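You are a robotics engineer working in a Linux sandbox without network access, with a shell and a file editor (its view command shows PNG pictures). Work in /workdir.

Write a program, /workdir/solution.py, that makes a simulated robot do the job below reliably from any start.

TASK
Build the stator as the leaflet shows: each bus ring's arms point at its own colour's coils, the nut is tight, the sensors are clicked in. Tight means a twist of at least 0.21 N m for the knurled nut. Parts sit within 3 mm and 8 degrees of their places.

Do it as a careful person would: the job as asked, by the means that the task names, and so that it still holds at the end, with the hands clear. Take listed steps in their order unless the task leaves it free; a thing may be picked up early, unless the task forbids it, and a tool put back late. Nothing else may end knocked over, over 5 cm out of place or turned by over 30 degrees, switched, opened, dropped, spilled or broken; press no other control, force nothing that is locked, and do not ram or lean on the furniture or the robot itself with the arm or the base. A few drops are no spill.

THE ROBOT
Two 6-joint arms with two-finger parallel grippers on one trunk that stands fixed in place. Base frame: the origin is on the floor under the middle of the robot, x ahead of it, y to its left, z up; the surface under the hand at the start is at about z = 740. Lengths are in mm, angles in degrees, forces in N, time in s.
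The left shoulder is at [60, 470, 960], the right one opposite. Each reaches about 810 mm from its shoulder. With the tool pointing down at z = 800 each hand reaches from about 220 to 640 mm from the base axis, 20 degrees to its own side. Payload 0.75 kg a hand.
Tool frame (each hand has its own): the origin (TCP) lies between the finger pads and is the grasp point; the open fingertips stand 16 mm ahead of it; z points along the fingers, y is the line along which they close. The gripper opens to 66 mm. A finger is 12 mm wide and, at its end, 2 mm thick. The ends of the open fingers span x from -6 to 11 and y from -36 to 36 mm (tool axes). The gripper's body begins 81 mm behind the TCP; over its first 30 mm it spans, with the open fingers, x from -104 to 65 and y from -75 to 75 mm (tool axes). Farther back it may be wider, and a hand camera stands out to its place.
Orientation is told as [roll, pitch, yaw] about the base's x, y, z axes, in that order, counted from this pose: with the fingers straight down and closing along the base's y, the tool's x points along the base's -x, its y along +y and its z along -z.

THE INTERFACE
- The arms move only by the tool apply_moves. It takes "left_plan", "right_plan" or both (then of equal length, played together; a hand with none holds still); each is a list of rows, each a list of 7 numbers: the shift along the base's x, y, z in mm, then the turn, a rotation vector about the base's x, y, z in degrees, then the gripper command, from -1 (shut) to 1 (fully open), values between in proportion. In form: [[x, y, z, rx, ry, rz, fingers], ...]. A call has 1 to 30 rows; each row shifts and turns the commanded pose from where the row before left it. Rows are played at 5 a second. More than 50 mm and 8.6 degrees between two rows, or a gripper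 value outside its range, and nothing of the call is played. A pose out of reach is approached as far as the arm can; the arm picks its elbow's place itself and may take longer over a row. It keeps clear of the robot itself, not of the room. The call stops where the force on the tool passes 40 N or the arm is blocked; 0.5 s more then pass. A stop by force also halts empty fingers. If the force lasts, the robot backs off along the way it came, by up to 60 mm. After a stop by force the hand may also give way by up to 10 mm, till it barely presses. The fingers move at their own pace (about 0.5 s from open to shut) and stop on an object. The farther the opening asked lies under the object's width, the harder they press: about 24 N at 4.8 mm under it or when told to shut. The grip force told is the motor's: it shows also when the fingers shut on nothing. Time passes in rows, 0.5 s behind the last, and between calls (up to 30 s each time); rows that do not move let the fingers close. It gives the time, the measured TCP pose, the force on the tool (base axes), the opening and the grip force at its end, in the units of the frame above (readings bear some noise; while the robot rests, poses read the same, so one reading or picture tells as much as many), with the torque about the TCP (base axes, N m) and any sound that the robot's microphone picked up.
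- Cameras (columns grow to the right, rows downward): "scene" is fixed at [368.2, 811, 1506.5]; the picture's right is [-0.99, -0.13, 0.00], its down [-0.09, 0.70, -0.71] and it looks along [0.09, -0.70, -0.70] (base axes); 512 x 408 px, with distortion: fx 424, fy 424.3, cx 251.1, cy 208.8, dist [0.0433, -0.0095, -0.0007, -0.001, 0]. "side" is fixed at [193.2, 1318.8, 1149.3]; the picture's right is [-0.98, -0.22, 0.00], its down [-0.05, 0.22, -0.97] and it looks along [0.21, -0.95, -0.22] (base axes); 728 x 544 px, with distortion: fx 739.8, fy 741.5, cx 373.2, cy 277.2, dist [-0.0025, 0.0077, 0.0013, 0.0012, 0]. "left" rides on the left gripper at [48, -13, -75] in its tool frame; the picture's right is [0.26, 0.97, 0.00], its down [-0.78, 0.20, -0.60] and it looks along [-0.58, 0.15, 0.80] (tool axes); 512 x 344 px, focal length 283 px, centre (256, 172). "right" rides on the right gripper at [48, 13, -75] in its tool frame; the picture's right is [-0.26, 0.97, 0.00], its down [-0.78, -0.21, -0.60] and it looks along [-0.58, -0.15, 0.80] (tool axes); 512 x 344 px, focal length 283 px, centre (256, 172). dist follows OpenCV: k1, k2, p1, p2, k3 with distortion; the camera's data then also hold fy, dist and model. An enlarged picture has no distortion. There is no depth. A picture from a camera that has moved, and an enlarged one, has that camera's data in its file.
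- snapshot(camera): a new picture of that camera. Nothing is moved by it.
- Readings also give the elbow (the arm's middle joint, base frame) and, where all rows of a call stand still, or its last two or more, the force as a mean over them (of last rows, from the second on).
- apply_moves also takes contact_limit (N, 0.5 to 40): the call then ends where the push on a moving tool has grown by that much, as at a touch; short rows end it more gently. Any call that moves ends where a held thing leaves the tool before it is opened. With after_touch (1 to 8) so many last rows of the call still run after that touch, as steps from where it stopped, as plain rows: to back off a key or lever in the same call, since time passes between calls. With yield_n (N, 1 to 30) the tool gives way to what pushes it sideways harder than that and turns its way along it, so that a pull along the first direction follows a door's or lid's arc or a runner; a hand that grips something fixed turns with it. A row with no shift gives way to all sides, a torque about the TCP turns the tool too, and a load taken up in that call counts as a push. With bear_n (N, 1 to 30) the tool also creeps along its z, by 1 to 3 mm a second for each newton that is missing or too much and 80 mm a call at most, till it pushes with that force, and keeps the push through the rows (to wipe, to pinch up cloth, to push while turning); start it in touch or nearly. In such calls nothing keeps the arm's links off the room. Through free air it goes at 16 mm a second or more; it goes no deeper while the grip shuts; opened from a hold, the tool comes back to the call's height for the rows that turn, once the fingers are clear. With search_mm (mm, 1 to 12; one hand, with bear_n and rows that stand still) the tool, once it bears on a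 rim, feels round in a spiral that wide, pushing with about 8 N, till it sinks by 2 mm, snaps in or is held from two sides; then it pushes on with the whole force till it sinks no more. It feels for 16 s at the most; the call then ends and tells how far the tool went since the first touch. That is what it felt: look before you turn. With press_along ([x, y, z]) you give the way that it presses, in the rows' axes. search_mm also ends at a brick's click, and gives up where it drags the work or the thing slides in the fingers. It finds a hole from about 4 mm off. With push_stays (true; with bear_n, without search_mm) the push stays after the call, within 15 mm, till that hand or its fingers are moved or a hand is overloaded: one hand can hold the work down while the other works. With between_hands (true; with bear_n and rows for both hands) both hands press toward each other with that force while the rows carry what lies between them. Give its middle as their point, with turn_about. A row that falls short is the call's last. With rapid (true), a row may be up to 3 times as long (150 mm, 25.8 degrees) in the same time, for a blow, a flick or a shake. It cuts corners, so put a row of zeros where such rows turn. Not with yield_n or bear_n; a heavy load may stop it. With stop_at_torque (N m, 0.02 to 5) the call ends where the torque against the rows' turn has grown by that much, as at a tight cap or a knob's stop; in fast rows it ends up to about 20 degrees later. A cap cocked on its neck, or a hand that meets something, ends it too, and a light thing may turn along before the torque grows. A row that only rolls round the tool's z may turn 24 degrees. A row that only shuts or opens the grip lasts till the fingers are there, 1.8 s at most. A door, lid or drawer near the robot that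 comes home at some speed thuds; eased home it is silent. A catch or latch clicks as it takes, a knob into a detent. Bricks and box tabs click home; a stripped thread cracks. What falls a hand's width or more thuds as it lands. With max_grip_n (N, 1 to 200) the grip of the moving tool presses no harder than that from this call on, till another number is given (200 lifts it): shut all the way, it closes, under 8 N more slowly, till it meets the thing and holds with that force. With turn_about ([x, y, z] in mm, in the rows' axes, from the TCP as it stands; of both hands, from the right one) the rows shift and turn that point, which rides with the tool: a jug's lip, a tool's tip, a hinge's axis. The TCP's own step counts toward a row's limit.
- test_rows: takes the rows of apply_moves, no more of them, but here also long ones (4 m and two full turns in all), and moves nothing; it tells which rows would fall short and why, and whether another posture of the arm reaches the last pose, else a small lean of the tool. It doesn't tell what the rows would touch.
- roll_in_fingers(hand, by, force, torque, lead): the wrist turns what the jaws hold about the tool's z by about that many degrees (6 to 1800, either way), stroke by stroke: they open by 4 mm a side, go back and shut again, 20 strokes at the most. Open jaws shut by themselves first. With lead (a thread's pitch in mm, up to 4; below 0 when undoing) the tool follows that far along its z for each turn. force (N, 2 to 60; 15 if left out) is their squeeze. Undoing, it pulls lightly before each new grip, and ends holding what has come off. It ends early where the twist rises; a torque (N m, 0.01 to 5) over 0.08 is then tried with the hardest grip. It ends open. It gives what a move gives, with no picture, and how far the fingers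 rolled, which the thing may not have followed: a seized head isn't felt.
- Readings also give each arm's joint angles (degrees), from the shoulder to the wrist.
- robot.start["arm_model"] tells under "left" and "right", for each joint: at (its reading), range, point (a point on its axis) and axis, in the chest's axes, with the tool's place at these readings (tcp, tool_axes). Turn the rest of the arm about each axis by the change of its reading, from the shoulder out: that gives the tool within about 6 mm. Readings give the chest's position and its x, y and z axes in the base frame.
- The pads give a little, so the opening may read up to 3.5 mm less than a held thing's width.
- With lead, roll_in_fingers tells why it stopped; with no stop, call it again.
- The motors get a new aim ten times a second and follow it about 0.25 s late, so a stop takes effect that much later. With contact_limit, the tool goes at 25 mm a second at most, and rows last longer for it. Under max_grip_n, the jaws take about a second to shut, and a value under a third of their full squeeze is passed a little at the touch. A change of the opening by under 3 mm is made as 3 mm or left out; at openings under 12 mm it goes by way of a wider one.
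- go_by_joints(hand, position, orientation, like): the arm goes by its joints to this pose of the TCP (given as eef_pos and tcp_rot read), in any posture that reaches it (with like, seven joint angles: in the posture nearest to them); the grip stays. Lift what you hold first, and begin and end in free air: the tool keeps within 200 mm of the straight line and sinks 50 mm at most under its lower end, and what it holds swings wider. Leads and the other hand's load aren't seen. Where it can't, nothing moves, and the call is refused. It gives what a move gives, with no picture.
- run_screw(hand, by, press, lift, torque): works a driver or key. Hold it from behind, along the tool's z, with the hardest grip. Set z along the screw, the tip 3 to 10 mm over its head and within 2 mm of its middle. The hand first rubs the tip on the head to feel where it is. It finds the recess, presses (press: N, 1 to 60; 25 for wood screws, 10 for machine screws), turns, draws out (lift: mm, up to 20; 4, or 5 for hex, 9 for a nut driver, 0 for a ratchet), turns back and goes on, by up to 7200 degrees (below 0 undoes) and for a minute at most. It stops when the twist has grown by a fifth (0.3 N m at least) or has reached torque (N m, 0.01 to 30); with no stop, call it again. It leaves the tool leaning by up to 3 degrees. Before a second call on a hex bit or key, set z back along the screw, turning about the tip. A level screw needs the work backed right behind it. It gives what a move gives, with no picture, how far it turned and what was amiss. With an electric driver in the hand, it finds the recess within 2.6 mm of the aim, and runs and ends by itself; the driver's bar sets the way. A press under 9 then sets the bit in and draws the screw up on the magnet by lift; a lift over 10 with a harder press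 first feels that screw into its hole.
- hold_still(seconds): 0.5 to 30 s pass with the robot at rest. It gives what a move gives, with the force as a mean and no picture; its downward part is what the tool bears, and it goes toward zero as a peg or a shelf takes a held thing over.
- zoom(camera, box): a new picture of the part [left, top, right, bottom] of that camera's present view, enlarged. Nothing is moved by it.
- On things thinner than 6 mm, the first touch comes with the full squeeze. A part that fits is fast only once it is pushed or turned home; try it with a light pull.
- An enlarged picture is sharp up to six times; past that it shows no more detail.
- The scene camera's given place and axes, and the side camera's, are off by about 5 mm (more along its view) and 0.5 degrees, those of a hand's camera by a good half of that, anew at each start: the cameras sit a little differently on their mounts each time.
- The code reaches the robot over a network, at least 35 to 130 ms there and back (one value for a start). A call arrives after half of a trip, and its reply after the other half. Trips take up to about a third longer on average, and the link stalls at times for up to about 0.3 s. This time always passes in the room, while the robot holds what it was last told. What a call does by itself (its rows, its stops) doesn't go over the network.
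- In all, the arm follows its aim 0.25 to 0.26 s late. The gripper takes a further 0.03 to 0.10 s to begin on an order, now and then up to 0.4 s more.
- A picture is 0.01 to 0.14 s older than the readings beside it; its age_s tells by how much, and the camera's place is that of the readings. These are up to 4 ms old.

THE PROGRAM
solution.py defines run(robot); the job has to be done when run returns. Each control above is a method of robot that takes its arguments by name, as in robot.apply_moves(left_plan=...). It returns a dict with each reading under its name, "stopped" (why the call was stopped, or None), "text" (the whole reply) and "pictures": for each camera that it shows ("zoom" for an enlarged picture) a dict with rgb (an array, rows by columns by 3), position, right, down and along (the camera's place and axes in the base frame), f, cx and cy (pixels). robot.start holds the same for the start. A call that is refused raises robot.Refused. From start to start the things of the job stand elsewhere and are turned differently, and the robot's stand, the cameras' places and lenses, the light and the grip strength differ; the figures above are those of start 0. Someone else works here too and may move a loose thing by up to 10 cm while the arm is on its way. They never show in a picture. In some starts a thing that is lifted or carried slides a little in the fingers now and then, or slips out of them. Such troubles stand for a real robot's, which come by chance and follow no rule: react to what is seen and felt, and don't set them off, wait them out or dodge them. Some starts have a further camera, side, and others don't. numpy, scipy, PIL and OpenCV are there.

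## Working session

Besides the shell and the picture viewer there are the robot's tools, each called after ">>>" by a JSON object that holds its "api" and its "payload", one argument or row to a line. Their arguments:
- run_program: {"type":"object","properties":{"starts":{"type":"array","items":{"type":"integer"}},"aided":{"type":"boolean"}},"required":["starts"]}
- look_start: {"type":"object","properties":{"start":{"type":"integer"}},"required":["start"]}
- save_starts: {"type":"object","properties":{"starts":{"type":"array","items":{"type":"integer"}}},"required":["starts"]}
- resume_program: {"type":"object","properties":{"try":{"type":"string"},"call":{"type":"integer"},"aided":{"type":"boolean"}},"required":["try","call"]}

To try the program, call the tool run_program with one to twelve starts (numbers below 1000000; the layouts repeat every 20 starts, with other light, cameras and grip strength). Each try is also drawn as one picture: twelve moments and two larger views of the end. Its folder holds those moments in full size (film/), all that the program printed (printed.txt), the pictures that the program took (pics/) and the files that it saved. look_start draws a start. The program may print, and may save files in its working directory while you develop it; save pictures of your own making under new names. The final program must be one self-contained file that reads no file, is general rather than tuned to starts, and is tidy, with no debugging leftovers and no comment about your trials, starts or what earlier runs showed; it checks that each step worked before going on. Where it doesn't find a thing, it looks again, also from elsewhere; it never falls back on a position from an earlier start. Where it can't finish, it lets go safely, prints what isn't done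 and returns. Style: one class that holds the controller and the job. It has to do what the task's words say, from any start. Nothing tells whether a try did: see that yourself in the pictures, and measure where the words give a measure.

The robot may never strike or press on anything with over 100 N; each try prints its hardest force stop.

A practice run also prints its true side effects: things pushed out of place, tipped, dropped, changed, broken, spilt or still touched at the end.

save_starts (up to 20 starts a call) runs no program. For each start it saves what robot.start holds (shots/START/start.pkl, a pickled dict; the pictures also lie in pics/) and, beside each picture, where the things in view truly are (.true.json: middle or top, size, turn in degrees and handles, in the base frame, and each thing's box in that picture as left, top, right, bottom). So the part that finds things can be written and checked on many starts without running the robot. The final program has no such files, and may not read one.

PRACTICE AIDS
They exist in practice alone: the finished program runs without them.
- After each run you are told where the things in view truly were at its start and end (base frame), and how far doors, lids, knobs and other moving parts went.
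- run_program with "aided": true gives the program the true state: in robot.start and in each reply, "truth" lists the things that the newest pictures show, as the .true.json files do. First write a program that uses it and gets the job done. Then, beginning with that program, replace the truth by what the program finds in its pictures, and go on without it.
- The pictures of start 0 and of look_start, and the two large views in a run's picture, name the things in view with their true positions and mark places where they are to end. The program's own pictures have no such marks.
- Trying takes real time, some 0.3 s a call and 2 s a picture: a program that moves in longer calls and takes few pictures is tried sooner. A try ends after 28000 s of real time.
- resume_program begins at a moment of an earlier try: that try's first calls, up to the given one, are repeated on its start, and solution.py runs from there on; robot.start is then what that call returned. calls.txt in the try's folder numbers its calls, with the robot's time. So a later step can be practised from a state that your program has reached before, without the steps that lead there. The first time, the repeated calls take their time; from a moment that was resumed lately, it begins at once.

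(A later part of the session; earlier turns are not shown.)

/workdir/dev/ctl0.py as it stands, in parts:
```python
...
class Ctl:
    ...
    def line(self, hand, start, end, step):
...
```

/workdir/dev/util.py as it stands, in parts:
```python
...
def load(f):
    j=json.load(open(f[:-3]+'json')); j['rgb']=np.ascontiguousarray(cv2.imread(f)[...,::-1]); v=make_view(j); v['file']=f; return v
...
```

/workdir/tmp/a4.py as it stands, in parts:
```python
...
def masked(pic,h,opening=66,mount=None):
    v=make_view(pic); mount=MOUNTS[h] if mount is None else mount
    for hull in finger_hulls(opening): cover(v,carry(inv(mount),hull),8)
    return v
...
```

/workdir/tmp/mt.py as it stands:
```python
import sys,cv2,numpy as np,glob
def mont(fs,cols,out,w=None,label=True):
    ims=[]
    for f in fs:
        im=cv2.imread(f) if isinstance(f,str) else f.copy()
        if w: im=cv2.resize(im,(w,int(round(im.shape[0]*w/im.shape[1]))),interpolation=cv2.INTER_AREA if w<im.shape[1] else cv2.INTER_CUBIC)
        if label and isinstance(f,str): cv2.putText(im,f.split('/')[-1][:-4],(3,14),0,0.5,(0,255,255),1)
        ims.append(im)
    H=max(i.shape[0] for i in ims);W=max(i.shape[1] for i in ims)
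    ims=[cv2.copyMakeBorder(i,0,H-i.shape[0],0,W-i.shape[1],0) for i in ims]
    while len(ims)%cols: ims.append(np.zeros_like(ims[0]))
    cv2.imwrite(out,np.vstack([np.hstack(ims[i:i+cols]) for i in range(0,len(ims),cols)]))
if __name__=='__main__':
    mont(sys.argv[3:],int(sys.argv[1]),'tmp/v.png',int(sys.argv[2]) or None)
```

View /workdir/tmp/v.png

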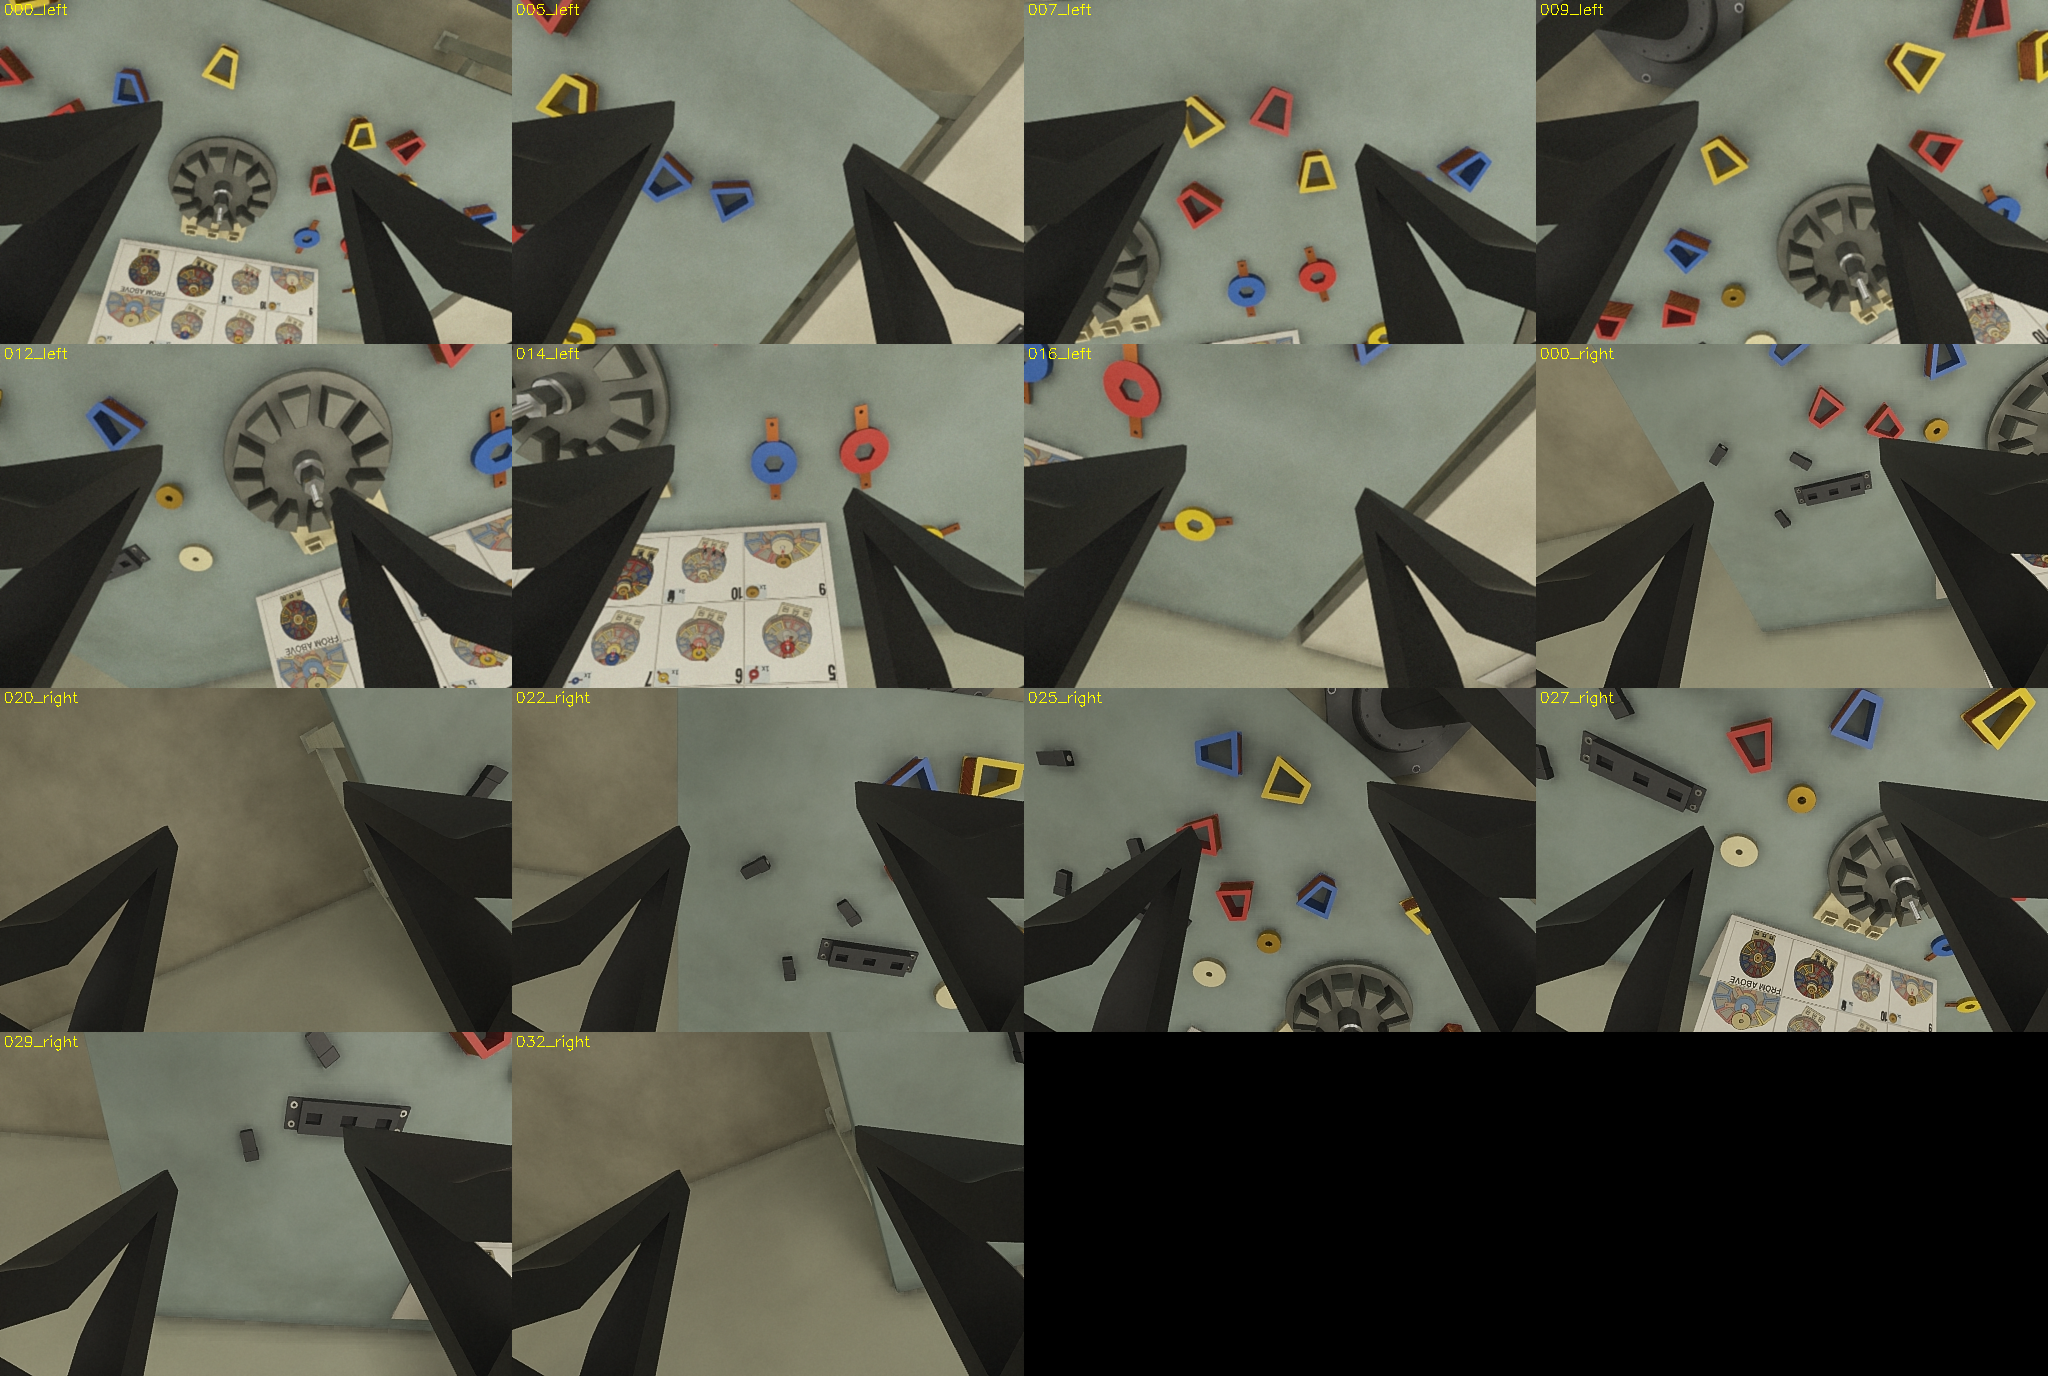

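```bash
cd /workdir; export OMP_NUM_THREADS=1 OPENBLAS_NUM_THREADS=1; cat > tmp/b1.py <<'E'
import sys; sys.path.insert(0,'dev')
from util import *
from arm import *
from a4 import masked
def ground(v,z=740):
    H,W=v['free'].shape; u,w=np.meshgrid(np.arange(W),np.arange(H))
    d=np.stack([(u-v['centre'][0])/v['f'],(w-v['centre'][1])/v['f'],np.ones_like(u)],-1)@v['pose'][:3,:3].T
    return v['pose'][:3,3]+d*((z-v['pose'][2,3])/np.minimum(d[...,2],-1e-3))[...,None]
ims=[];sc=np.zeros((500,1000,3),np.uint8)
for s in range(10):
    D=pickle.load(open(f'runs/010_start{s}/log.pkl','rb')); S=[m for m in D['log'] if m['kind']=='shot']
    out=[]
    for i,m in enumerate(S):
        v=masked(m['pic'],m['hand']); G=ground(v); ok=(v['free']>0)&(G[...,0]>290)&(G[...,0]<640)&(G[...,1]>-330)&(G[...,1]<560)
        if ok.sum()<5000: continue
        im=cv2.GaussianBlur(v['image'],(0,0),1.0); mat=np.median(im[ok],0); out.append(mat.round().astype(int).tolist())
        r=np.log((im+4)/(mat+4)); a=r[...,0]-r[...,1]; b=r[...,2]-r[...,1]; L=r.max(2)
        px=im[ok][::7]; 
        for k,(X,Y) in enumerate(((a,b),(a,L))):
            x=(100+X[ok][::7]*200).clip(0,499).astype(int)+500*k; y=(170-Y[ok][::7]*130).clip(0,499).astype(int); sc[y,x]=(px/mat*[125,140,135]).clip(0,255)[:,::-1]
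        if i in(9,) : 
            ims.append(np.hstack([v['rgb'][...,::-1],np.dstack([(128+b*400),(128+L*150),(128+a*400)]).clip(0,255).astype(np.uint8)]))
    print(s,out)
for k in (0,500):
    for t in np.arange(-.5,2,.5): cv2.putText(sc,'%.1f'%t,(int(k+100+t*200),495),0,.4,(255,255,255)); cv2.line(sc,(int(k+100+t*200),0),(int(k+100+t*200),500),(60,60,60))
    for t in np.arange(-2.5,1.5,.5): cv2.putText(sc,'%.1f'%t,(k,int(170-t*130)),0,.4,(255,255,255)); cv2.line(sc,(k,int(170-t*130)),(k+500,int(170-t*130)),(60,60,60))
mont(ims[:6]+[cv2.resize(sc[:,:500],(1024,344)),cv2.resize(sc[:,500:],(1024,344))],2,'tmp/v.png')
E
python3 tmp/b1.py
```

```text
0 [[132, 136, 119], [122, 125, 110], [120, 122, 105], [133, 136, 119], [130, 133, 118], [123, 126, 110], [130, 140, 125], [106, 115, 102], [117, 127, 113], [113, 123, 110]]
1 [[103, 117, 110], [106, 119, 111], [111, 125, 116], [115, 129, 123], [104, 117, 110], [107, 121, 113], [86, 104, 101], [90, 107, 104], [86, 104, 100], [96, 115, 111]]
2 [[135, 149, 136], [127, 140, 127], [127, 141, 127], [128, 141, 126], [122, 134, 121], [131, 144, 129], [133, 151, 138], [126, 142, 128], [118, 134, 121], [131, 148, 134]]
3 [[127, 136, 121], [128, 136, 120], [132, 141, 124], [121, 128, 113], [127, 135, 119], [121, 126, 112], [129, 140, 122], [117, 126, 111], [132, 142, 124], [128, 138, 120]]
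4 [[135, 146, 143], [136, 148, 145], [140, 152, 149], [133, 146, 143], [129, 139, 136], [140, 152, 147], [130, 144, 139], [137, 152, 145], [125, 139, 133], [127, 141, 135]]
5 [[133, 141, 125], [137, 143, 127], [137, 144, 127], [129, 135, 120], [134, 141, 125], [133, 138, 122], [120, 126, 110], [115, 121, 106], [120, 125, 110], [122, 128, 112]]
6 [[131, 152, 143], [117, 136, 128], [120, 139, 130], [126, 145, 134], [114, 132, 123], [132, 151, 141], [116, 128, 116], [115, 127, 115], [118, 128, 117], [119, 127, 118]]
7 [[169, 180, 164], [154, 164, 150], [160, 171, 154], [160, 166, 151], [150, 159, 144], [169, 176, 157], [138, 148, 136], [135, 145, 132], [142, 152, 139], [121, 130, 119]]
8 [[123, 137, 127], [123, 137, 127], [123, 136, 125], [112, 123, 114], [128, 141, 130], [126, 138, 126], [103, 111, 102], [117, 125, 114], [101, 108, 100], [107, 115, 106]]
9 [[156, 172, 158], [148, 162, 147], [154, 169, 154], [151, 164, 148], [156, 170, 154], [163, 179, 161], [119, 137, 126], [118, 136, 125], [108, 124, 113], [110, 126, 116]]
```

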